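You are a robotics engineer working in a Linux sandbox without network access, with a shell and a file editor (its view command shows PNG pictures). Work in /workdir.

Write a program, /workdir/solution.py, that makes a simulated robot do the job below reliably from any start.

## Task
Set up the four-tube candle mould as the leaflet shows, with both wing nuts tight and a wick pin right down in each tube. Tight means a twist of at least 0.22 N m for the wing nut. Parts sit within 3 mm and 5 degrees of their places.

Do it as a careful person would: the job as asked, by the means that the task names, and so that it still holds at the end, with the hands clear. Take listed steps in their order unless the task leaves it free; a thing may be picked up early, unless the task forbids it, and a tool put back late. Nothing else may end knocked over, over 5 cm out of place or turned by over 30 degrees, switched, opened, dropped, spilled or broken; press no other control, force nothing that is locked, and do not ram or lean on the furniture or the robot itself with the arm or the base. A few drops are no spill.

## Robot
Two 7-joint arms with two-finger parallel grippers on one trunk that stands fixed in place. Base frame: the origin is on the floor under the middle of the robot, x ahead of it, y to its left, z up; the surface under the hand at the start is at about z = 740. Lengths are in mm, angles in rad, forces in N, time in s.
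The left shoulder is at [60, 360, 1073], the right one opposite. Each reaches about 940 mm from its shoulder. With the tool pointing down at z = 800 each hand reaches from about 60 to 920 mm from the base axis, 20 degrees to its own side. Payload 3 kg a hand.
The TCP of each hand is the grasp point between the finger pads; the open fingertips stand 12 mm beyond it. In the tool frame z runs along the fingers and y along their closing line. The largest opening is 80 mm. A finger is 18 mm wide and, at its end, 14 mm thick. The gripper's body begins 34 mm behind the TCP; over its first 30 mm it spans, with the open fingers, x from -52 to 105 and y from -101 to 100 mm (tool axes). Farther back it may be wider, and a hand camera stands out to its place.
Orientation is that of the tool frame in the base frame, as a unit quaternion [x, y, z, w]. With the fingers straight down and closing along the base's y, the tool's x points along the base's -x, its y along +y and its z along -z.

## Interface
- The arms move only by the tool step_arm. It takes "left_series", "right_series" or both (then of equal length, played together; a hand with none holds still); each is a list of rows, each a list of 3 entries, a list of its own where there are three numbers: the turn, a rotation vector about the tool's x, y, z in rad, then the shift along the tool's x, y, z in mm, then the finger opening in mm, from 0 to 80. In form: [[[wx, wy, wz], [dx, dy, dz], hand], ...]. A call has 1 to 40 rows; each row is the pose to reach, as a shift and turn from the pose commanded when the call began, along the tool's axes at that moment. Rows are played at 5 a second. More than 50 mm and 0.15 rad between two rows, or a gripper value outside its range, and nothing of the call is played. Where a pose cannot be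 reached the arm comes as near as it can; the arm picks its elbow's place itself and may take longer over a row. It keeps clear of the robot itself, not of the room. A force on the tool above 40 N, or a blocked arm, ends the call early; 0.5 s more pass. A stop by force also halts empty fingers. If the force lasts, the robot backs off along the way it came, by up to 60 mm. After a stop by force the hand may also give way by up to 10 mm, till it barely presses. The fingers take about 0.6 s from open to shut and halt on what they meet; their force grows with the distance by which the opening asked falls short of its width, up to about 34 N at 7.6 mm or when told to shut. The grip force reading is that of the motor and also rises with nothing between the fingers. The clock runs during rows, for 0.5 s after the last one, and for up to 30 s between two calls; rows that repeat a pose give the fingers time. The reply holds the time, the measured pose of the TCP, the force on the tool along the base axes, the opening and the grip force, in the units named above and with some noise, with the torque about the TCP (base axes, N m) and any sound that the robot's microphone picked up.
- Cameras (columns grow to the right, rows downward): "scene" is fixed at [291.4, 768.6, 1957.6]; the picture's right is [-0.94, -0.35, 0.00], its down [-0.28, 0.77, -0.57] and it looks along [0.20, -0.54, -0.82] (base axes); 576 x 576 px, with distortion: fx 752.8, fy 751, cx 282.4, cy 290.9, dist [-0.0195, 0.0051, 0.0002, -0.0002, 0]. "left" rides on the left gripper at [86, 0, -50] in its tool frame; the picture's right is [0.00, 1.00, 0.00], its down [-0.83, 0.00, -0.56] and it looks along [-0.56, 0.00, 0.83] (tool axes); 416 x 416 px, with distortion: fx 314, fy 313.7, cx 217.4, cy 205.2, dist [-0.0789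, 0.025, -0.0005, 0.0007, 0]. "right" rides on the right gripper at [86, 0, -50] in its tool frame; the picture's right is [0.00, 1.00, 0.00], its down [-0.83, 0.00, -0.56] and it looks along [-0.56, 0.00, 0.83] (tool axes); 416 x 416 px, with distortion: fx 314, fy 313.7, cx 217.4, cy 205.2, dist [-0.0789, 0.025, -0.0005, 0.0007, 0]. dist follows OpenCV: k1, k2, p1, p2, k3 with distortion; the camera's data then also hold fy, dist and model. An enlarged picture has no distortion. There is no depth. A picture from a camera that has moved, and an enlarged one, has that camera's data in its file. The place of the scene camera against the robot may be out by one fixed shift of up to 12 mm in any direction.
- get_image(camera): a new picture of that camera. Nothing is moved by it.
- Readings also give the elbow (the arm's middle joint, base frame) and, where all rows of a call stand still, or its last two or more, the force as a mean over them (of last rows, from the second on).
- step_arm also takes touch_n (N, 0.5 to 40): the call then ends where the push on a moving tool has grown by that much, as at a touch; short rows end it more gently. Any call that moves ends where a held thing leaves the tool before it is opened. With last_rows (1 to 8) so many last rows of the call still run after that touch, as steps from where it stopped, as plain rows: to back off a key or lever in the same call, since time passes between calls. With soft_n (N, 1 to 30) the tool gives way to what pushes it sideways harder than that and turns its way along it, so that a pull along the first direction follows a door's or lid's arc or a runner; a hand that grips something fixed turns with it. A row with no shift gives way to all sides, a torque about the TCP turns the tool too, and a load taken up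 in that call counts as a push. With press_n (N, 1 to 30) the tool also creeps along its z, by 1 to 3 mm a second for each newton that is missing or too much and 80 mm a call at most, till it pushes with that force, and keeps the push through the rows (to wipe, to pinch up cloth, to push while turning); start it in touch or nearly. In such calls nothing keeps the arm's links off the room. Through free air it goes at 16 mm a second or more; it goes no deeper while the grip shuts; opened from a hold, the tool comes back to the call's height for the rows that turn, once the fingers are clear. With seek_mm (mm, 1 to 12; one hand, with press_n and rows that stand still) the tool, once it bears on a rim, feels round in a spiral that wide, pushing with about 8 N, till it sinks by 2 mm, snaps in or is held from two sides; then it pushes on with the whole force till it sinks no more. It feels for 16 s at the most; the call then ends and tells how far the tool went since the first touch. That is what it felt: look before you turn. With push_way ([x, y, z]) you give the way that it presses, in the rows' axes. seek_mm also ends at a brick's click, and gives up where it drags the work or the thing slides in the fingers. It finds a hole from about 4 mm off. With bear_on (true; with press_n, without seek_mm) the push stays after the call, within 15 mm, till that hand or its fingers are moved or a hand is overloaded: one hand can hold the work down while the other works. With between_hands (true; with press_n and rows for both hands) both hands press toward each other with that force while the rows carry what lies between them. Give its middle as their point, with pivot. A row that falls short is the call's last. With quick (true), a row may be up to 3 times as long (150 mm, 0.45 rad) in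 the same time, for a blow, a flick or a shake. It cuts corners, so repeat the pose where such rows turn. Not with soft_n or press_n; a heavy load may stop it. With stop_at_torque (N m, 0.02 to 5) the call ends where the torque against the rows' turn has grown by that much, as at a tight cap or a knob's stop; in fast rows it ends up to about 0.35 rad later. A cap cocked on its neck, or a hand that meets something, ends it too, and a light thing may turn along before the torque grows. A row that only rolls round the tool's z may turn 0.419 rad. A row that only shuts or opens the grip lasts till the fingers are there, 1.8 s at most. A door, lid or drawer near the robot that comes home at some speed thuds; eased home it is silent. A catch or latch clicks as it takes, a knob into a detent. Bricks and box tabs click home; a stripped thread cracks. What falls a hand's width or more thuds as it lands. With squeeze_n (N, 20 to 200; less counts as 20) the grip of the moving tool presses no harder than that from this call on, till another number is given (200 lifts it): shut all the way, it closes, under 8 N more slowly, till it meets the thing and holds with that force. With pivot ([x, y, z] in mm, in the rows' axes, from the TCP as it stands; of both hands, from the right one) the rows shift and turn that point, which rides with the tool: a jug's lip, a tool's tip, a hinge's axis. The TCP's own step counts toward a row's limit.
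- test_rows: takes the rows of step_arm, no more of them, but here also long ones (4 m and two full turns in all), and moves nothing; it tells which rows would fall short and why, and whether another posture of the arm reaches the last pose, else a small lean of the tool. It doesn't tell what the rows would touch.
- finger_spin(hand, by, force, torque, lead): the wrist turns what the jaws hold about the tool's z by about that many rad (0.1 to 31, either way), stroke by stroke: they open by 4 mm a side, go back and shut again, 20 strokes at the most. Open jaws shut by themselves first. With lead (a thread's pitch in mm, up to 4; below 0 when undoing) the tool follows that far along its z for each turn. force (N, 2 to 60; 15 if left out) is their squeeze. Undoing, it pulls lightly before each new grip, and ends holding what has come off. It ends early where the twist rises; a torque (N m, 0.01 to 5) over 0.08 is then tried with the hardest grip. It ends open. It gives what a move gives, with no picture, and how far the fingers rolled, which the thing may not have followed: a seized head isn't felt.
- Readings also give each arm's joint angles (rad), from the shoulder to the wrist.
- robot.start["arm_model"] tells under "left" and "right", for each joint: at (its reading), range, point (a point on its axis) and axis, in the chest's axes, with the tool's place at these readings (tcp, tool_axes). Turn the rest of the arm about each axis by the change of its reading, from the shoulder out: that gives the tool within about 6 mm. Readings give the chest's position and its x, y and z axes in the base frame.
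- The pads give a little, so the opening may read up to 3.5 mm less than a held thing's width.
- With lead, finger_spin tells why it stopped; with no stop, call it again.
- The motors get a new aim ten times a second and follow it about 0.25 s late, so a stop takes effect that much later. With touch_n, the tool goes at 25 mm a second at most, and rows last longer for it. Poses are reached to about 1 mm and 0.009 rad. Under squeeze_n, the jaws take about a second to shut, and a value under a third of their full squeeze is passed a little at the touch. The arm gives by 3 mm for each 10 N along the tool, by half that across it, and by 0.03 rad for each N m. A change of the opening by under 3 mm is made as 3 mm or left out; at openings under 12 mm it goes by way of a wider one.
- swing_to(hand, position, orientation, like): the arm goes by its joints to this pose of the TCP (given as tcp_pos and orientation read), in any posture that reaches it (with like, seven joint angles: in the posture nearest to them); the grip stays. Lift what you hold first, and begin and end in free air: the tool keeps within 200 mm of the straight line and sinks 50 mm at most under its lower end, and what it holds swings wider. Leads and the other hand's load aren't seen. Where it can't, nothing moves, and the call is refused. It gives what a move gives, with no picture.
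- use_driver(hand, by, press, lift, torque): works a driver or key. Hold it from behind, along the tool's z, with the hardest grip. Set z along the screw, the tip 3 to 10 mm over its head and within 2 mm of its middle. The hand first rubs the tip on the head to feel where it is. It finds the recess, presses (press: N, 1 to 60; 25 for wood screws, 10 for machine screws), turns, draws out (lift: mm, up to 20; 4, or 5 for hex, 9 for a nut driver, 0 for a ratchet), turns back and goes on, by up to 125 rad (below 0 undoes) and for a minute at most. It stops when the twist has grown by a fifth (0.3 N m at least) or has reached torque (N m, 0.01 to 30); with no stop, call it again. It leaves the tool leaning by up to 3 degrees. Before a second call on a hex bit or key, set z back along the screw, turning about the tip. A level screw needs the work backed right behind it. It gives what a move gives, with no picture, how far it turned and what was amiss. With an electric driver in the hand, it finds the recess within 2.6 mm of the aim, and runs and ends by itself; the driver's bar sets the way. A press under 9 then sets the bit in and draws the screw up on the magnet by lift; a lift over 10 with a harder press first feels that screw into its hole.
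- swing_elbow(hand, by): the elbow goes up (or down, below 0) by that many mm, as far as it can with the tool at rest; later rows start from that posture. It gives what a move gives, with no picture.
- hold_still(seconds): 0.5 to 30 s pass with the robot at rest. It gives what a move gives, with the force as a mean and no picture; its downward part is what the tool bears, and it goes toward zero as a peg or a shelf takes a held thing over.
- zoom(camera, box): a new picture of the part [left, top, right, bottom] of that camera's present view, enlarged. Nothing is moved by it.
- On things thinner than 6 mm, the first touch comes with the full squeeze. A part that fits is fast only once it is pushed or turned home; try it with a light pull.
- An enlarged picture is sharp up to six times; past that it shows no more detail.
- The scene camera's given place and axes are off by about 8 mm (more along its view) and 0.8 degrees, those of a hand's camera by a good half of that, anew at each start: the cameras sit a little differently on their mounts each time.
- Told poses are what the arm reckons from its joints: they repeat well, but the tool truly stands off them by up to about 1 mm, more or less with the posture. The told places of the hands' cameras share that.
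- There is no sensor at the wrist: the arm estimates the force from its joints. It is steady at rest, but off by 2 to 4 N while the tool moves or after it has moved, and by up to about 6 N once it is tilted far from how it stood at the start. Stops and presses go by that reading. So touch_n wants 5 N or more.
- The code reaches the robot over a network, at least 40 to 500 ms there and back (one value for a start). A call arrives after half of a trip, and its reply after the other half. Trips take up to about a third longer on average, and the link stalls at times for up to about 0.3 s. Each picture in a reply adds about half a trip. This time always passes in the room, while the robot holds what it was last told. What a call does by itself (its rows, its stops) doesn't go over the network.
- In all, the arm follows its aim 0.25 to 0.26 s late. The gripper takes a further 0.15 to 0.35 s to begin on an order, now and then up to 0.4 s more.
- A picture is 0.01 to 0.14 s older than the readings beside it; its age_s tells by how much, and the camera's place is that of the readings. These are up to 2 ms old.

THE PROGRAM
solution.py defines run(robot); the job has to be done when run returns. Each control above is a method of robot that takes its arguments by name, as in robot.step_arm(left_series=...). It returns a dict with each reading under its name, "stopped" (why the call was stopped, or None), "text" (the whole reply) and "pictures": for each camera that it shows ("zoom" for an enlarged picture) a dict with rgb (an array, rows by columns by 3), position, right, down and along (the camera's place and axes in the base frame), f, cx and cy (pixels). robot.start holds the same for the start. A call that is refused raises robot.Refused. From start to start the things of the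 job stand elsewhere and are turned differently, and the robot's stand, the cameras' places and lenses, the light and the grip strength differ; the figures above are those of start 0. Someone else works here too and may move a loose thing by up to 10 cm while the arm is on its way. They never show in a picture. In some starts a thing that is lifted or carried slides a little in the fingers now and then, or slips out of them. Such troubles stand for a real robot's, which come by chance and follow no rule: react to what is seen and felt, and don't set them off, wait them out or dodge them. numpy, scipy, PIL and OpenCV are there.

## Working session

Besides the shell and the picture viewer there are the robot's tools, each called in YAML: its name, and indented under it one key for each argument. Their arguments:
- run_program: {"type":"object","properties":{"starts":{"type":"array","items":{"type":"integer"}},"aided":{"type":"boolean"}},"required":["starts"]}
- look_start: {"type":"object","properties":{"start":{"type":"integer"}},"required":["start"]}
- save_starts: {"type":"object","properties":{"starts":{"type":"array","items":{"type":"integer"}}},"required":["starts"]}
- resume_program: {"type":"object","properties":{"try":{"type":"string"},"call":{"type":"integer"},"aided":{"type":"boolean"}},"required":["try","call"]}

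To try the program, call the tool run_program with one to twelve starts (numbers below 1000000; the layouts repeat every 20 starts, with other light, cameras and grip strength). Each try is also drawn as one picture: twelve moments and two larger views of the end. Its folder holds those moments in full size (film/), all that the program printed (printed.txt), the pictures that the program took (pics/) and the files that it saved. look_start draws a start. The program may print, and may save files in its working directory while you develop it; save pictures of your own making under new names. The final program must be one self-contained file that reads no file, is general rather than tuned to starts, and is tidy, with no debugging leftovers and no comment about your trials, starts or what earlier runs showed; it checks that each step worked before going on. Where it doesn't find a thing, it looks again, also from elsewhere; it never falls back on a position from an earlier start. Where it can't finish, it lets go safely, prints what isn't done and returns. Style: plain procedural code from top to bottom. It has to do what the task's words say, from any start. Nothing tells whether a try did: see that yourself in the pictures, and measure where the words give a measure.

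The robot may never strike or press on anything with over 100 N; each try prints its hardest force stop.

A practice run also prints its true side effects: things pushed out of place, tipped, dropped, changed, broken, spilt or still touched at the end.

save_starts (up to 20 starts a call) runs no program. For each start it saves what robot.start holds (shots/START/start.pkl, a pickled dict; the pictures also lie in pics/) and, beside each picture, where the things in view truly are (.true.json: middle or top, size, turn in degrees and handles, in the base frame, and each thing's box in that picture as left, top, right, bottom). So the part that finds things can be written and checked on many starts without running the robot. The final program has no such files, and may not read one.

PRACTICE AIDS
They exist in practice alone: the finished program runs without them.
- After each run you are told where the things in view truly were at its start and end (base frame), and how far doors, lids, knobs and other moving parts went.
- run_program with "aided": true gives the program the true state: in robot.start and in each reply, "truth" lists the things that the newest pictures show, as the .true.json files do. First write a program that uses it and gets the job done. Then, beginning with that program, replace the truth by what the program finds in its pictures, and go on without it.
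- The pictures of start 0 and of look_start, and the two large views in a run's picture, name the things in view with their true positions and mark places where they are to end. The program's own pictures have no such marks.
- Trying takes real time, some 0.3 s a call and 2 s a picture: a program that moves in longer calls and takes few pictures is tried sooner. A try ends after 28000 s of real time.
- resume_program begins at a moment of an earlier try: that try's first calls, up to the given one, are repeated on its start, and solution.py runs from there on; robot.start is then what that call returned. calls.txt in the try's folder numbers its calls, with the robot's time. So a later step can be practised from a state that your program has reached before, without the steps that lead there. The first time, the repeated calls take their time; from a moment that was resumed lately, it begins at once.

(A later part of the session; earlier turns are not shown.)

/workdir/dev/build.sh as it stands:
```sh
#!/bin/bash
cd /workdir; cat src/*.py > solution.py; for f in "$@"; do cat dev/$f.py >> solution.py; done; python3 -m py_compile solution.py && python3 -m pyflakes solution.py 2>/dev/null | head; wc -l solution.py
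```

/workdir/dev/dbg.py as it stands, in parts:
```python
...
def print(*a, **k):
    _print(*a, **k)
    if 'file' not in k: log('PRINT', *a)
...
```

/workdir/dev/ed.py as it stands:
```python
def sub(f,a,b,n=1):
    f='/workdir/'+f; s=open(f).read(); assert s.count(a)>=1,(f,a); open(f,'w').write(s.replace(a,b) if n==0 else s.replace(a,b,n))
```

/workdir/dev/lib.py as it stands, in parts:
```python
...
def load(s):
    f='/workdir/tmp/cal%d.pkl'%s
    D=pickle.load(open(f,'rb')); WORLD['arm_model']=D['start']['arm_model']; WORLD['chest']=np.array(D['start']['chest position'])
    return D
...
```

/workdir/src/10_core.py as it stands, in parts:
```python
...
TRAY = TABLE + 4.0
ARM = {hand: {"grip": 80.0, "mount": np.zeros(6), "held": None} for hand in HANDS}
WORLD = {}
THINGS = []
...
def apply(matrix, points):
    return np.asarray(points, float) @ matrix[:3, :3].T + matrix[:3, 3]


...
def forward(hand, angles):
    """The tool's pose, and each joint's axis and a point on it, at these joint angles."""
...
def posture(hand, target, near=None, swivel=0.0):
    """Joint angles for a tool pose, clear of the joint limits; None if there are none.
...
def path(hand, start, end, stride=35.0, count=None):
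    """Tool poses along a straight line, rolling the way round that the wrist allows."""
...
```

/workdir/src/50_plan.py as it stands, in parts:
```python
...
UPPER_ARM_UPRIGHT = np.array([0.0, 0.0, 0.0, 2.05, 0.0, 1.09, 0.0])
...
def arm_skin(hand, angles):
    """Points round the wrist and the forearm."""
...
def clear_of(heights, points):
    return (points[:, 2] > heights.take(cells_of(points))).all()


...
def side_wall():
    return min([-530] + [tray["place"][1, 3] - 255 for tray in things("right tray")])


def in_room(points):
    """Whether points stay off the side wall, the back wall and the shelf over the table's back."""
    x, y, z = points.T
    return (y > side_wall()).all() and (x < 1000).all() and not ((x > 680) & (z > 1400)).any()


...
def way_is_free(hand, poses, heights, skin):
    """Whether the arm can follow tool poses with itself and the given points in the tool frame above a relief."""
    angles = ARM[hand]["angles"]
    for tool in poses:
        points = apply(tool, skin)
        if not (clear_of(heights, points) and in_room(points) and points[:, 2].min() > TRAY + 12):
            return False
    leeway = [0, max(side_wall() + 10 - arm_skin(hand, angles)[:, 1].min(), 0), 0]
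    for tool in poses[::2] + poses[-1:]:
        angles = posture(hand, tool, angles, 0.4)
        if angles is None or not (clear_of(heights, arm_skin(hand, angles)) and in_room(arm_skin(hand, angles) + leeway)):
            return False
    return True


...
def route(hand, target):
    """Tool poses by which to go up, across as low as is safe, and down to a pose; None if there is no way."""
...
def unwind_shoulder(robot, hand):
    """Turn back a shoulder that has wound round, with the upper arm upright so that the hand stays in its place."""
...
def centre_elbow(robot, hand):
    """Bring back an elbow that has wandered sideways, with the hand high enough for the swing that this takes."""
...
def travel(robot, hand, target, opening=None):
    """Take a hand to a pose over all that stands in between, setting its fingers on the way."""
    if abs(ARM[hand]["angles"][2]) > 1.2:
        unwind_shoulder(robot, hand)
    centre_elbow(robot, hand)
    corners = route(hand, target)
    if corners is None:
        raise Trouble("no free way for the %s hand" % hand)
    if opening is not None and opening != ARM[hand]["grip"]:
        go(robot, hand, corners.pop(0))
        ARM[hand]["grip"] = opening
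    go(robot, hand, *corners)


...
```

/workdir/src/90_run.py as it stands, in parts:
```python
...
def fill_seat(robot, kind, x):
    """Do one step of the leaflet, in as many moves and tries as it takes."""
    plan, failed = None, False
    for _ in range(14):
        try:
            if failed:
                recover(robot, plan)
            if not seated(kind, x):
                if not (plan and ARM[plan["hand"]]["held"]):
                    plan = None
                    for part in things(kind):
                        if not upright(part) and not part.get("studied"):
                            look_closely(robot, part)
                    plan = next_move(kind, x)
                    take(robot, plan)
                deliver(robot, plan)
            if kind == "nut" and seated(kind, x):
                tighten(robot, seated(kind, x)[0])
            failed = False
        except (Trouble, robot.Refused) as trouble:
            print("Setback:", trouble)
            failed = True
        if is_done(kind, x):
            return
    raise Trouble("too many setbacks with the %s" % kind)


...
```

```bash
cd /workdir; cat src/45_search.py
```

```text
# ---------------------------------------------------------------- finding things

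def rest(height, tip, yaws, slack, cue=(-999, 999)):
    """One way to lie on the table: the origin's height, the turn about x, the yaws to try, how far such a guess
    may be off, and between which of its own heights the thing is best told."""
    return {"place": pose([0, 0, height], turn([1, 0, 0], tip)), "yaws": yaws, "slack": slack, "cue": cue}


FLOOR = (TABLE + TRAY) / 2
ROUND, HALF, FULL = [0], range(0, 180, 3), range(0, 360, 15)
RESTS = {
    "frame": [rest(TABLE, 0, HALF, (2, 2, 0.5, 0, 0, 2), (0, 15))],
    "leaflet": [rest(TABLE, 0, range(-30, 31, 2), (3, 6, 0.5, 0, 0, 1.5), (0, 22))],
    "left tray": [rest(TABLE, 0, HALF, (2, 2, 0.3, 0, 0, 2))],
    "right tray": [rest(TABLE, 0, HALF, (2, 2, 0.3, 0, 0, 2))],
    "block": [rest(TRAY, 0, HALF, (2, 2, 1, 0, 0, 2))],
    "trough": [rest(FLOOR, 0, HALF, (2, 2, 2, 0, 0, 2))],
    "former": [rest(FLOOR, 0, ROUND, (2, 2, 2, 0, 0, 0)), rest(FLOOR + 20, 90, FULL, (2, 2, 2, 0, 0, 8)),
               rest(FLOOR + 30, 180, ROUND, (2, 2, 2, 0, 0, 0))],
    "tube": [rest(FLOOR, 0, ROUND, (2, 2, 2, 0, 0, 0)), rest(FLOOR + 17, 90, range(0, 180, 6), (3, 3, 2, 2, 2, 3))],
    "spacer": [rest(FLOOR, 0, ROUND, (2, 2, 2, 0, 0, 0)), rest(FLOOR + 9, 90, range(0, 180, 20), (2, 2, 2, 0, 0, 10))],
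    "nut": [rest(FLOOR, 0, range(0, 180, 15), (2, 2, 2, 0, 0, 8)), rest(FLOOR + 8, 90, FULL, (2, 2, 2, 6, 6, 8))],
    "pin": [rest(TRAY + 129, 0, range(0, 180, 15), (2, 2, 3, 1.5, 1.5, 8), (-5, 99)),
            rest(TABLE + 9, 90, range(0, 360, 10), (2, 2, 3, 7, 7, 5), (-50, 99)),
            rest(TABLE + 17, 90, range(0, 360, 10), (2, 2, 3, 7, 7, 5), (-50, 99)),
            rest(TABLE + 154, 0, range(0, 180, 15), (2, 2, 4, 4, 4, 8), (-5, 99))],
}


def table_map(views, middle, half):
    """A chart of a part of the table, whose layers are made from the views as they are needed."""
    xs, ys = (centre + np.arange(-reach, reach + 1.0, 2.0) for centre, reach in zip(middle, half))
    hidden = np.zeros((len(ys), len(xs)), bool)
    for leaflet in things("leaflet"):
        x, y, _ = np.moveaxis(apply(np.linalg.inv(leaflet["place"]), np.stack(np.broadcast_arrays(xs, ys[:, None], 0), -1)), -1, 0)
        hidden = (x > -5) & (np.abs(y) < 205)
    return {"views": views, "xs": xs, "ys": ys, "open": ~hidden, "layers": {}}


def layer(chart, height, colour):
    """What the views agree on at one height: a colour's sureness, or for None the edges."""
    if (height, colour) not in chart["layers"]:
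        total, count = 0.0, 1.0
        for view in chart["views"]:
            image = colour_map(view, colour) if colour else view["rgb"]
            flat, seen = flattened(view, cv2.GaussianBlur(image, (0, 0), 0.5), chart["xs"], chart["ys"], height)
            if seen.any():
                seen = cv2.erode(seen.astype(np.float32), np.ones((3, 3)))[..., None]
                total = total + seen * (flat[..., None] if colour else edge_map(flat, 0.6, 1.0))
                count = count + seen
        blank = np.zeros((len(chart["ys"]), len(chart["xs"]), 1 if colour else 2), np.float32)
        chart["layers"][height, colour] = blank + total / count
    return chart["layers"][height, colour]


def cues(kind, resting):
    """Marks by which a resting thing is told from above: colour, points, their weight and, on edges, directions."""
    thing, (low, high) = {"kind": kind, "place": resting["place"]}, resting["cue"]
    eye = middle_of(thing) + 600 * UP

    def plain(points):
        heights = apply(np.linalg.inv(thing["place"]), points)[:, 2]
        sights = sum(unhidden(points, eye + 120 * rot_z(yaw)[0], [thing]) for yaw in (45, 135, 225, 315))
        return (sights >= 3) & (heights >= low) & (heights <= high)

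    points, ways = edges_of(thing, eye)
    kept = plain(points) & (np.abs(ways[:, 2]) < 0.7)
    marks = [(None, points[kept], 1 / kept.sum(), ways[kept])]
    colours = set(SHAPES[kind]["colours"]) - {"any"}
    for colour in sorted(colours):
        points = skin_of(thing)[SHAPES[kind]["colours"] == colour]
        points = points[plain(points)]
        marks.append((colour, points, 1 / len(colours) / len(points), None))
    return marks


def hints(chart, kind, resting, count):
    """The places at which the chart looks most like a thing that rests in this way."""
    marks = cues(kind, resting)
    best = np.full((len(chart["ys"]), len(chart["xs"])), -9.0)
    best_yaw = np.zeros(best.shape)
    for yaw in resting["yaws"]:
        edges, colours = np.zeros((2,) + best.shape, np.float32)
        for colour, points, weight, ways in marks:
            cells = np.rint(points @ rot_z(yaw).T / [2, 2, 8 if colour else 4]).astype(int)
            values = np.ones((len(points), 1)) if colour else edge_codes((ways @ rot_z(yaw).T)[:, :2])
            half = np.abs(cells[:, :2]).max()
            for level in np.unique(cells[:, 2]):
                here = cells[:, 2] == level
                field = layer(chart, level * (8 if colour else 4), colour)
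                for channel in range(values.shape[1]):
                    kernel = np.zeros((2 * half + 1, 2 * half + 1), np.float32)
                    np.add.at(kernel, (cells[here, 1] + half, cells[here, 0] + half), weight * values[here, channel])
                    total = colours if colour else edges
                    total += cv2.filter2D(field[..., channel], -1, kernel, borderType=cv2.BORDER_CONSTANT)
        score = edges * colours * chart["open"]
        best_yaw[score > best] = yaw
        best = np.maximum(best, score)
    rows, columns = np.nonzero(best == cv2.dilate(best, np.ones((11, 11))))
    order = np.argsort(-best[rows, columns])[:count]
    return [(best[row, column], pose([chart["xs"][column], chart["ys"][row], 0], rot_z(best_yaw[row, column])) @ resting["place"])
            for row, column in zip(rows[order], columns[order])]


def best_views(views, thing, count):
    """Those views that show most of a thing, and from nearest."""
    points = skin_of(thing)[::20]
    worth = [in_sight(view, project(view, points)).mean() / np.linalg.norm(view["camera"][:3, 3] - points.mean(0))
             for view in views]
    return [views[k] for k in np.argsort(worth)[::-1][:count] if worth[k] > 0]


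def overlap(thing, other):
    """Whether two things would take up the same room."""
    points = apply(np.linalg.inv(other["place"]), skin_of(thing)[::3])
    low, high = SHAPES[other["kind"]]["box"]
    if thing["kind"] == other["kind"]:
        return np.linalg.norm(skin_of(thing).mean(0) - skin_of(other).mean(0)) < 0.8 * (high - low).min() + 6
    points = points[((points > low) & (points < high)).all(1)]
    sunk = solid_at(SHAPES[other["kind"]]["pieces"], points + 2.5 * UP)
    return sunk.sum() > 0.02 * len(SHAPES[thing["kind"]]["skin"])


def depth_of(thing):
    """How far a thing, leaving aside a pin's thin rod, would reach into the table or tray under it."""
    points = skin_of(thing)[SHAPES[thing["kind"]]["colours"] != "any"]
    return floor_at(points.mean(0)) - points[:, 2].min()


def search(chart, kind, count):
    """Add up to so many things of a kind that the chart shows to the known ones, and return them."""
    likely, chosen = [], []
    for resting in RESTS[kind]:
        for hint, place in hints(chart, kind, resting, count + 3):
            thing = {"kind": kind, "place": place, "slack": resting["slack"]}
            views = best_views(chart["views"], thing, 5)
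            fit(thing, views, resting["slack"])
            edges, sunk = support(thing, views), depth_of(thing)
            if kind in HOLDS and abs(sunk) < 4:
                thing["place"] = shifted(thing["place"], sunk * UP)
            possible = kind not in HOLDS or sunk < 5 and not any(
                overlap(thing, other) for other in THINGS if (kind, other["kind"]) != ("pin", "block"))
            if possible and edges > 0.4 and colour_share(thing, views) > 0.24:
                likely.append((hint * edges, edges, thing))
        chosen = []
        for _, edges, thing in sorted(likely, key=lambda entry: -entry[0]):
            if len(chosen) < count and not any(overlap(thing, other) for _, other in chosen):
                chosen.append((edges, thing))
        if len(chosen) == count and min(edges for edges, _ in chosen) > 0.53:
            break
    THINGS.extend(thing for _, thing in chosen)
    return [thing for _, thing in chosen]
```

```bash
cd /workdir; for d in runs/017_start* runs/019_start*; do echo "$d: $(grep -v '^$' $d/printed.txt 2>/dev/null | sed 's/Setback: //' | cut -c1-50 | uniq -c | tr -s ' ' | tr '\n' ';' | cut -c1-420)"; done; sleep 240; cat tmp/plan_b.txt
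```

```text
runs/017_start1:  14 the right hand did not get through (out of reach); 1 Stopped: too many setbacks with the spacer; 1 The right hand stays where it is: the right hand d; 1 Not done: spacer at +125 mm, nut at -125 mm, nut a;
runs/017_start16:  1 The mould is set up.;
runs/017_start18:  14 no free way for the right hand; 1 Stopped: too many setbacks with the pin; 1 The right hand stays where it is: no free way for ; 1 Not done: pin at +26 mm, pin at +78 mm;
runs/017_start3:  1 the fingers did not get hold of the nut; 1 The mould is set up.;
runs/017_start5:  3 no free way for the right hand; 1 the nut is no longer where it was seen; 2 the pin does not sit right; 1 The mould is set up.;
runs/017_start9:  1 the spacer does not sit right; 2 no free way for the right hand; 1 The mould is set up.;
runs/019_start1:  1 the pin is no longer where it was seen; 2 the pin does not sit right; 1 the pin is no longer where it was seen; 11 no free way for the right hand; 1 Stopped: too many setbacks with the pin; 1 The right hand stays where it is: no free way for ; 1 Not done: pin at +26 mm, pin at +78 mm;
runs/019_start11:  14 it found no way there; nothing moved; 1 Stopped: too many setbacks with the nut; 1 Not done: nut at -125 mm, nut at +125 mm, pin at -;
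runs/019_start12:  6 no free way for the right hand; 2 the right hand did not get through (stopped in row; 1 The mould is set up.;
runs/019_start15:  14 it found no way there; nothing moved; 1 Stopped: too many setbacks with the spacer; 1 Not done: spacer at -125 mm, spacer at +125 mm, nu;
runs/019_start18:  1 the former slipped out of the fingers; 1 the left hand did not get through (stopped in row ; 1 The mould is set up.;
runs/019_start19:  1 the fingers did not get hold of the nut; 1 the nut was put down unseen; 2 the fingers did not get hold of the pin; 1 The mould is set up.;
runs/019_start2:  3 the pin is no longer where it was seen; 1 the pin does not sit right; 4 the pin is no longer where it was seen; 9 no pin can be brought to its seat; 3 the pin is no longer where it was seen; 1 no pin can be brought to its seat; 1 the pin is no longer where it was seen; 1 Stopped: too many setbacks with the pin; 1 Not done: pin at +78 mm;
runs/019_start4:  1 the trough does not sit right; 1 no free way for the right hand;
runs/019_start6: 
runs/019_start8: 
14 129s ~spR13.5/23sP18 nuR3.2/12 nuR7.7/20(R1) ~piR6.4/14>73^0
3 168s ~spR12.2/12sP18 ~nuR13.4/0P18>12^89 nuR6.8/0 ~nuR11.7/37>27^24 nuR1.7/6 ~piR11.7/0P37>2^89 ~piR8.0/42>48^0
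0 122s ~spR8.2/12sP18 nuR1.9/12 nuR6.0/0 ~piR6.3/6>80^0
```

```bash
cd /workdir; export OMP_NUM_THREADS=1 OPENBLAS_NUM_THREADS=1; cat dev/why_route.py; python3 dev/why_route.py tmp/noroute14.pkl | cut -c1-250 | head -30; cat tmp/plan_b.txt
```

```text
import sys; sys.path.insert(0,'dev')
from lib import *
S=pickle.load(open(sys.argv[1],'rb')); ARM.update(S['ARM']); WORLD.update(S['WORLD']); THINGS[:]=S['THINGS']; hand=S['hand']; target=S['target']
start, held = ARM[hand]["pose"], ARM[hand]["held"]
print(hand,'start',start[:3,3],'lean %.0f yaw %.0f'%(lean_of(start),tool_yaw(hand,start)),start[:3,2],'target',target[:3,3],'lean %.0f yaw %.0f'%(lean_of(target),tool_yaw(hand,target)),target[:3,2], ARM[hand]['angles'])
skin = np.concatenate([hand_skin(60)] + ([apply(np.linalg.inv(start), skin_of(held))] if held else []))
points = np.concatenate([clutter(held), apply(ARM[OTHER[hand]]["pose"], hand_skin(80))])
heights=relief(points,10,10)
for detour in (False,True):
  for level in np.arange(min(start[2, 3], target[2, 3]), 1200, 20):
    corners = [shifted(tool, max(level - tool[2, 3], 0) * UP) for tool in (start, target)]
    if detour:
        middle = path(hand, *corners, count=2)[0]
        middle[:2, 3] = 470, 0.5 * middle[1, 3] + 100 * SIDE[hand]
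        corners.insert(1, middle)
    poses = corners[:1] + [tool for pair in zip(corners, corners[1:]) for tool in path(hand, *pair, 14)]
    o=''; angles=ARM[hand]['angles']
    for tool in poses:
        p=apply(tool,skin)
        c='.'
        if not clear_of(heights,p): c='c'
        elif not in_room(p): c='r'
        elif p[:,2].min()<=TRAY+12: c='f'
        else:
            a=posture(hand,tool,angles,0.4)
            if a is None: c='K' if posture(hand,tool) is None else 'k'
            else:
                angles=a
                if not clear_of(heights,arm_skin(hand,a)): c='a'
                elif not in_room(arm_skin(hand,a)): c='R'
        o+=c
    print(int(detour),'%.0f'%level,o)
right start [ 427.74 -232.04  790.03] lean 21 yaw -90 [ 0.   -0.36 -0.93] target [464.59 221.17 951.73] lean 21 yaw 159 [-0.33  0.13 -0.93] [ 1.46  0.46 -0.91  2.64  0.13  0.41  2.01]
0 790 ......ccccccc...ccccccccccccc.......
0 810 ......ccccccc....ccccccccccc........
0 830 .......cccc.....ccccccccccc........
0 850 ........cc.......ccccccc.cc........
0 870 ..................ccc..............
0 890 ..................cc...............
0 910 ..................cc.........kkkkkk
0 930 .............................kkkkkk
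0 950 .............................kkkkkk
0 970 .............................kkkkkk
0 990 .............................kkkkkk
0 1010 .............................kkkkkk
0 1030 .............................kkkkkk
0 1050 .............................kkkkkk
0 1070 .............................kkkkkk
0 1090 .............................kkkkkk
0 1110 .............................kkkkkk
0 1130 .............................kkkkkk
0 1150 .............................kkkkkk
0 1170 .............................kkkkkk
0 1190 .............................kkkkkk
1 790 ...........cc........cccccccccccc.........
1 810 .....................cccccccccccc.........
1 830 .....................cccccccc.ccc.........
1 850 ......................cccc....c...........
1 870 ......................cccc................
1 890 ......................cccc.........kkkkkkk
1 910 ......................cccc.........kkkkkkk
1 930 ...................................kkkkkkk
14 129s ~spR13.5/23sP18 nuR3.2/12 nuR7.7/20(R1) ~piR6.4/14>73^0
3 168s ~spR12.2/12sP18 ~nuR13.4/0P18>12^89 nuR6.8/0 ~nuR11.7/37>27^24 nuR1.7/6 ~piR11.7/0P37>2^89 ~piR8.0/42>48^0
0 122s ~spR8.2/12sP18 nuR1.9/12 nuR6.0/0 ~piR6.3/6>80^0
19 219s ~spR9.2/12sP18 ~nuR9.2/0P12>2^89 ~nuR11.1/44>26^18 nuR0.1/0 ~nuR9.4/12sP26 nuR0.2/0 ~piR9.2/0P4>1^89 ~piR8.9/38>51^0
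```

```bash
cd /workdir; export OMP_NUM_THREADS=1 OPENBLAS_NUM_THREADS=1; cat > tmp/e.py <<'E'
import sys; sys.path.insert(0,'dev')
from ed import sub
sub('src/50_plan.py','''    angles = ARM[hand]["angles"]
    for tool in poses:
        points = apply(tool, skin)
        if not (clear_of(heights, points) and in_room(points) and points[:, 2].min() > TRAY + 12):
            return False
    leeway = [0, max(side_wall() + 10 - arm_skin(hand, angles)[:, 1].min(), 0), 0]
    for tool in poses[::2] + poses[-1:]:
        angles = posture(hand, tool, angles, 0.4)
        if angles is None''','''    angles = ARM[hand]["angles"]
    outmost = np.concatenate([arm_skin(hand, angles), apply(ARM[hand]["pose"], skin)])[:, 1].min()
    leeway = [0, max(side_wall() + 8 - outmost, 0), 0]
    for tool in poses:
        points = apply(tool, skin)
        if not (clear_of(heights, points) and in_room(points + leeway) and points[:, 2].min() > TRAY + 12):
            return False
    for tool in poses[::2] + poses[-1:]:
        angles = posture(hand, tool, angles, 0.4)
        angles = posture(hand, tool) if angles is None else angles
        if angles is None''')
sub('src/50_plan.py','''    if abs(ARM[hand]["angles"][2]) > 1.2:
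        unwind_shoulder(robot, hand)
    centre_elbow(robot, hand)
    corners = route(hand, target)
    if corners is None:
''','''    if abs(ARM[hand]["angles"][2]) < 1.2:
        centre_elbow(robot, hand)
    corners = route(hand, target) if abs(ARM[hand]["angles"][2]) < 1.2 else None
    if corners is None:
        unwind_shoulder(robot, hand)
        corners = route(hand, target)
    if corners is None:
''')
E
python3 tmp/e.py; python3 - <<'E'
import sys; sys.path.insert(0,'dev')
from lib import *
for f in ['tmp/noroute14.pkl']+sorted(glob.glob('runs/019_start*/noroute*.pkl')):
    S=pickle.load(open(f,'rb')); ARM.update(S['ARM']); WORLD.update(S['WORLD']); THINGS[:]=S['THINGS']; hand=S['hand']; target=S['target']
    print(f,hand,ARM[hand]['pose'][:3,3],target[:3,3],route(hand,target) is not None, route(hand,forward(hand,UPPER_ARM_UPRIGHT)[0]) is not None)
E
dev/build.sh dbg
```

```text
tmp/noroute14.pkl right [ 427.74 -232.04  790.03] [464.59 221.17 951.73] True True
runs/019_start1/noroute_0580.pkl left [ 585.6   83.2 1070.4] [ 706.89  150.   1077.  ] False True
runs/019_start1/noroute_0600.pkl right [ 328.4 -378.  1120.7] [ 706.89  -90.   1077.  ] False True
runs/019_start1/noroute_0623.pkl right [ 329.8 -379.1 1120.6] [ 460.51 -102.53 1076.67] False True
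runs/019_start1/noroute_0627.pkl right [ 308.7 -141.1 1041.3] [ 330. -380. 1120.] True True
runs/019_start1/noroute_0628.pkl right [ 308.7 -141.1 1041.3] [ 330. -380. 1120.] True True
runs/019_start1/noroute_0629.pkl right [ 308.7 -141.1 1041.3] [ 330. -380. 1120.] True True
runs/019_start1/noroute_0630.pkl right [ 308.7 -141.1 1041.3] [ 330. -380. 1120.] True True
runs/019_start1/noroute_0631.pkl right [ 308.8 -141.1 1041.3] [ 330. -380. 1120.] True True
runs/019_start1/noroute_0632.pkl right [ 308.7 -141.1 1041.3] [ 330. -380. 1120.] True True
runs/019_start1/noroute_0633.pkl right [ 308.7 -141.1 1041.3] [ 330. -380. 1120.] True True
runs/019_start1/noroute_0634.pkl right [ 308.7 -141.1 1041.2] [ 330. -380. 1120.] True True
runs/019_start1/noroute_0635.pkl right [ 308.7 -141.2 1041.3] [ 330. -380. 1120.] True True
runs/019_start1/noroute_0636.pkl right [ 308.7 -141.1 1041.3] [ 330. -380. 1120.] True True
runs/019_start1/noroute_0637.pkl right [ 308.8 -141.1 1041.2] [ 330. -380. 1120.] True True
runs/019_start12/noroute_0149.pkl right [ 603.4 -156.1  789.7] [636.73 217.84 948.86] False True
runs/019_start12/noroute_0150.pkl right [ 603.4 -156.1  789.7] [636.73 217.84 948.86] False True
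runs/019_start12/noroute_0151.pkl right [ 603.4 -156.1  789.7] [636.73 217.84 948.86] False True
runs/019_start12/noroute_0166.pkl right [ 603.1 -156.5  889.6] [636.73 217.84 948.86] False True
runs/019_start12/noroute_0167.pkl right [ 603.1 -156.8  889.3] [636.73 217.84 948.86] False True
runs/019_start12/noroute_0168.pkl right [ 603.1 -156.8  889.3] [636.73 217.84 948.86] False True
runs/019_start12/noroute_0561.pkl right [ 850.3 -272.4  812.6] [ 808.5  -318.03 1070.01] False True
runs/019_start12/noroute_0565.pkl right [ 852.4 -271.  1076.2] [ 803.48 -203.1  1070.01] False True
runs/019_start12/noroute_0569.pkl right [ 751.6 -225.5 1063.3] [ 842.6  -240.46 1076.56] False True
runs/019_start12/noroute_0579.pkl right [ 825.8 -257.6  872.6] [ 825.83 -247.83 1077.  ] False True
runs/019_start2/noroute_0626.pkl left [ 330.1  600.1 1098.9] [ 706.89  150.   1077.  ] False True
runs/019_start2/noroute_0638.pkl right [ 330.9 -380.3 1121.2] [ 700.   -311.49 1076.56] True True
runs/019_start2/noroute_0665.pkl left [890.1 501.6 809.6] [ 868.54  417.7  1070.01] False True
runs/019_start2/noroute_0669.pkl left [ 766.   524.8 1040.9] [ 907.65  455.06 1076.56] False True
runs/019_start2/noroute_0675.pkl left [900.4 502.2 790.6] [ 899.29  404.86 1070.01] False True
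runs/019_start2/noroute_0680.pkl left [ 797.   512.8 1040.8] [ 938.4   442.21 1076.56] False True
runs/019_start2/noroute_0686.pkl left [904.4 500.8 791.7] [ 898.07  405.37 1070.01] False True
runs/019_start2/noroute_0691.pkl left [ 795.8  511.5 1041.2] [ 937.18  442.72 1076.56] False True
runs/019_start2/noroute_0729.pkl left [ 329.7  600.2 1097.9] [ 893.31  404.86 1070.01] False True
runs/019_start2/noroute_0731.pkl left [ 790.8  512.  1041.4] [ 932.43  442.22 1076.56] False True
runs/019_start2/noroute_0732.pkl left [ 790.7  512.  1041.5] [ 905.65  407.55 1070.01] False True
runs/019_start2/noroute_0734.pkl left [ 803.5  514.9 1041.5] [ 944.77  444.9  1076.56] False True
runs/019_start2/noroute_0735.pkl left [ 803.6  514.8 1041.5] [ 913.17  410.86 1070.01] False True
runs/019_start2/noroute_0737.pkl left [ 811.8  517.7 1040.8] [ 952.29  448.22 1076.56] False True
runs/019_start2/noroute_0738.pkl left [ 811.8  517.7 1040.8] [ 911.57  411.12 1070.01] False True
runs/019_start2/noroute_0740.pkl left [ 809.   518.5 1041.6] [ 950.68  448.48 1076.56] False True
runs/019_start2/noroute_0741.pkl left [ 809.   518.5 1041.5] [ 890.28  405.4  1070.01] False True
runs/019_start2/noroute_0743.pkl left [ 789.   513.2 1041.2] [ 929.4   442.75 1076.56] False True
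runs/019_start2/noroute_0744.pkl left [ 788.9  513.2 1041.3] [ 915.28  411.94 1070.01] False True
runs/019_start2/noroute_0746.pkl left [ 812.6  518.7 1041.7] [ 954.39  449.3  1076.56] False True
runs/019_start2/noroute_0747.pkl left [ 812.6  518.8 1041.7] [ 910.19  408.37 1070.01] False True
runs/019_start2/noroute_0749.pkl left [ 808.   515.5 1040.5] [ 949.31  445.72 1076.56] False True
runs/019_start2/noroute_0750.pkl left [ 808.   515.5 1040.5] [ 889.97  405.44 1070.01] False True
runs/019_start2/noroute_0752.pkl left [ 788.3  512.6 1041.5] [ 929.09  442.8  1076.56] False True
runs/019_start2/noroute_0753.pkl left [ 788.3  512.6 1041.4] [ 911.96  406.79 1070.01] False True
runs/019_start2/noroute_0755.pkl left [ 809.4  514.3 1041.9] [ 951.07  444.14 1076.56] False True
runs/019_start2/noroute_0760.pkl left [908.5 502.7 795.6] [ 889.78  402.47 1070.01] False True
runs/019_start2/noroute_0763.pkl left [ 786.5  509.2 1040.9] [ 928.89  439.83 1076.56] False True
runs/019_start2/noroute_0768.pkl left [899.9 504.4 797.6] [ 902.26  407.82 1070.01] False True
runs/019_start2/noroute_0771.pkl left [ 800.1  514.7 1042. ] [ 941.37  445.17 1076.56] False True
runs/019_start2/noroute_0776.pkl left [904.2 505.  792.4] [ 892.15  407.12 1070.01] False True
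runs/019_start2/noroute_0779.pkl left [ 790.9  514.5 1041.7] [ 931.26  444.48 1076.56] False True
runs/019_start2/noroute_0780.pkl left [ 790.9  514.5 1041.6] [ 893.07  404.93 1070.01] False True
runs/019_start2/noroute_0782.pkl left [ 791.7  511.5 1041.1] [ 932.18  442.28 1076.56] False True
runs/019_start4/noroute_0189.pkl right [ 329.5 -380.1 1119.6] [ 558.2  -269.21  793.88] False True
1892 solution.py
```

```bash
cd /workdir; export OMP_NUM_THREADS=1 OPENBLAS_NUM_THREADS=1; for f in runs/019_start12/noroute_0149.pkl runs/019_start4/noroute_0189.pkl; do python3 dev/why_route.py $f | cut -c1-250 | awk 'NR==1 || NR%4==0'; done; sed -n '/CHECKPOINT trough/,/CHECKPOINT spacer -/p' runs/019_start12/log.txt | cut -c1-170 | head -50
```

```text
right start [ 603.4 -156.1  789.7] lean 0 yaw 0 [-0.01 -0.   -1.  ] target [636.73 217.84 948.86] lean 0 yaw 7 [ 0.  0. -1.] [ 0.23  0.57  0.12  2.08 -0.14  0.5   0.45]
0 830 ......................cc....KK
0 910 ..........................KK
0 990 ..........................KK
0 1070 ........................KKKK
0 1150 ...............rrrrrrrrrrrrr
1 810 .....................................KK
1 890 ....................................KK
1 970 ...................................KK
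1 1050 ..................................KKK
1 1130 ................................KKrrr
right start [ 329.5 -380.1 1119.6] lean 0 yaw -10 [-0. -0. -1.] target [ 558.2  -269.21  793.88] lean 6 yaw 210 [-0.09 -0.05 -0.99] [ 0.17 -0.97 -0.19  2.72 -0.16  1.39  0.27]
0 834 ...RRRRRRRRR...........cccccccc.
0 914 ...RRRRRRRRRRR..................
0 994 ...RRRRRRRRRRRRRR...............
0 1074 ...RRRRRRRRRRRRRRRR.............
0 1154 ..RRRRRRRRRRRRRRRRRRR...........
1 814 ...RRRRRRRRR................cccccc.
1 894 ..RRRRRRRRRR.....................
1 974 ..RRRRRRRRRRR....................
1 1054 ..RRRRRRRRRRRRR..................
1 1134 ..RRRRRRRRRRRRRR.................
[142 302] CHECKPOINT trough 0
[142 302] TAKE trough right cost 3.2 lean 0 yaw 0  open 64 [ 602.78 -156.24  758.  ] to seat
[146 314]   fit#49 trough  [ 0.36 -0.47  0.55] [0.   0.   0.03] sup 0.85 at [ 603.14 -156.71  744.55]
[147 317] step_arm r {'touch_n': 8.0} pos [ 602.9 -156.8  758.7] F [1.9 0.5 0. ] M [0.09 0.26 0.14] open 64.1 | 
[149 321]   width 56.0
[149 321] NO ROUTE right [636.73 217.84 948.86]
[149 321] PRINT Setback: no free way for the right hand
[150 324] hold_still r {'seconds': 1.5} pos [ 603.4 -156.1  789.7] F [ 1.4  0.3 -6.8] M [ 0.03  0.17 -0.02] open 56.0 | 
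[150 324] NO ROUTE right [636.73 217.84 948.86]
[150 324] PRINT Setback: no free way for the right hand
[151 328] hold_still r {'seconds': 1.5} pos [ 603.4 -156.1  789.7] F [ 1.5  0.3 -6.8] M [ 0.03  0.18 -0.02] open 56.0 | 
[151 328] NO ROUTE right [636.73 217.84 948.86]
[151 328] PRINT Setback: no free way for the right hand
[152 332] hold_still r {'seconds': 1.5} pos [ 603.4 -156.1  789.7] F [ 1.5  0.3 -6.8] M [ 0.03  0.17 -0.02] open 56.0 | 
[154 333]   fit#50 trough held [-0.13  0.36  0.12] [-0.02 -0.   -0.12] sup 0.79 at [ 603.04 -156.76  776.38]
[155 336] step_arm r {'touch_n': 7.0} pos [ 604.2 -156.4  758.7] F [ 1.7 -1.  -1.4] M [-0.05  0.14  0.09] open 56.0 | stopped in row 11 (right hand): touch
[155 336]   let go trough [ 604.41 -156.03  744.58] F [ 1.7 -1.  -1.4]
[157 339] TAKE trough right cost 3.9 lean 0 yaw 180  open 64 [ 603.14 -156.71  758.  ] to seat
[161 348]   fit#51 trough  [ 0.93 -0.15  0.  ] [ 0.    0.   -0.19] sup 0.82 at [ 604.08 -156.86  744.  ]
[162 352] step_arm r {'touch_n': 8.0} pos [ 604.5 -156.3  758.8] F [-0.2 -0.4  0.2] M [ 0.09  0.14 -0.08] open 63.0 | 
[164 355]   width 56.0
[165 357]    posture right [ 604.1 -157.2  889. ] [-0.36  0.47  0.74  2.09 -0.46  0.74 -2.47] [ 0.36  0.35  0.    2.11  0.01  0.68 -2.78]
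[166 359] swing_to r {'hand': 'right', 'position': [603.3, -157.1, 889.1], 'like': [0.3566465799586498, 0.3479436750754381, 0.0003774032788837473, 2.11239738158473, 0.004
[166 359] NO ROUTE right [636.73 217.84 948.86]
[166 359] PRINT Setback: no free way for the right hand
[167 362] hold_still r {'seconds': 1.5} pos [ 603.1 -156.8  889.3] F [ 0.2 -1.1 -4.2] M [ 0.12  0.13 -0.14] open 56.0 | 
[167 362] NO ROUTE right [636.73 217.84 948.86]
[167 362] PRINT Setback: no free way for the right hand
[168 366] hold_still r {'seconds': 1.5} pos [ 603.1 -156.8  889.3] F [ 0.2 -1.1 -4.2] M [ 0.11  0.14 -0.14] open 56.0 | 
[168 366] NO ROUTE right [636.73 217.84 948.86]
[168 366] PRINT Setback: no free way for the right hand
[169 369] hold_still r {'seconds': 1.5} pos [ 603.1 -156.8  889.3] F [ 0.2 -1.  -4.1] M [ 0.11  0.14 -0.13] open 56.0 | 
[171 372]   fit#52 trough held [ 0.2   0.06 -0.31] [ 0.11 -0.17  0.05] sup 0.74 at [ 603.73 -157.21  775.71]
[172 375] step_arm r {'touch_n': 7.0} pos [ 604.4 -156.8  758.8] F [ 1.6  0.5 -4.6] M [-0.02  0.15  0.05] open 56.0 | stopped in row 11 (right hand): touch
[172 375]   let go trough [ 604.61 -156.84  745.11] F [ 1.6  0.5 -4.6]
[174 378] TAKE trough right cost 4.1 lean 0 yaw -0  open 64 [ 634.08 -156.89  758.  ] to seat
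[178 387]   fit#53 trough  [0.69 0.17 0.  ] [0.   0.   0.25] sup 0.84 at [ 604.76 -156.68  744.  ]
[179 390] step_arm r {'touch_n': 8.0} pos [ 634.7 -157.3  758.1] F [1.7 1.1 0.1] M [-0.07  0.26  0.13] open 63.0 | 
[181 394]   width 56.0
[183 397] swing_to r {'hand': 'right', 'position': [634.6, -156.3, 889.5], 'like': [0.34229387045962767, 0.4218991254971726, -0.0005304554005273709, 1.9888133003547994, -
[186 405]   fit#54 trough held [ 0.64 -0.28 -0.88] [-0.03 -0.37  0.37] sup 0.70 at [647.76 117.6  935.01]
[186 405]   fit#55 frame  [-0.61 -0.29 -0.15] [ 0.    0.   -0.26] sup 0.73 at [642.13 167.91 739.71]
[188 408]   fit#56 trough held [ 0.42  0.21 -0.19] [ 0.15 -0.09 -0.04] sup 0.67 at [642.41 168.69 914.72]
[189 415] step_arm r {'touch_n': 7.0} pos [612.  163.6 882.1] F [ 1.4  0.  -3.9] M [0.09 0.14 0.12] open 56.0 | stopped in row 28 (right hand): touch
[189 415]   let go trough [642.81 167.29 869.12] F [ 1.4  0.  -3.9]
[192 418]   fit#57 trough  [-0.15 -0.68  1.31] [0.03 0.12 0.21] sup 0.86 at [641.97 167.23 869.02]
[192 418] CHECKPOINT spacer -125
```

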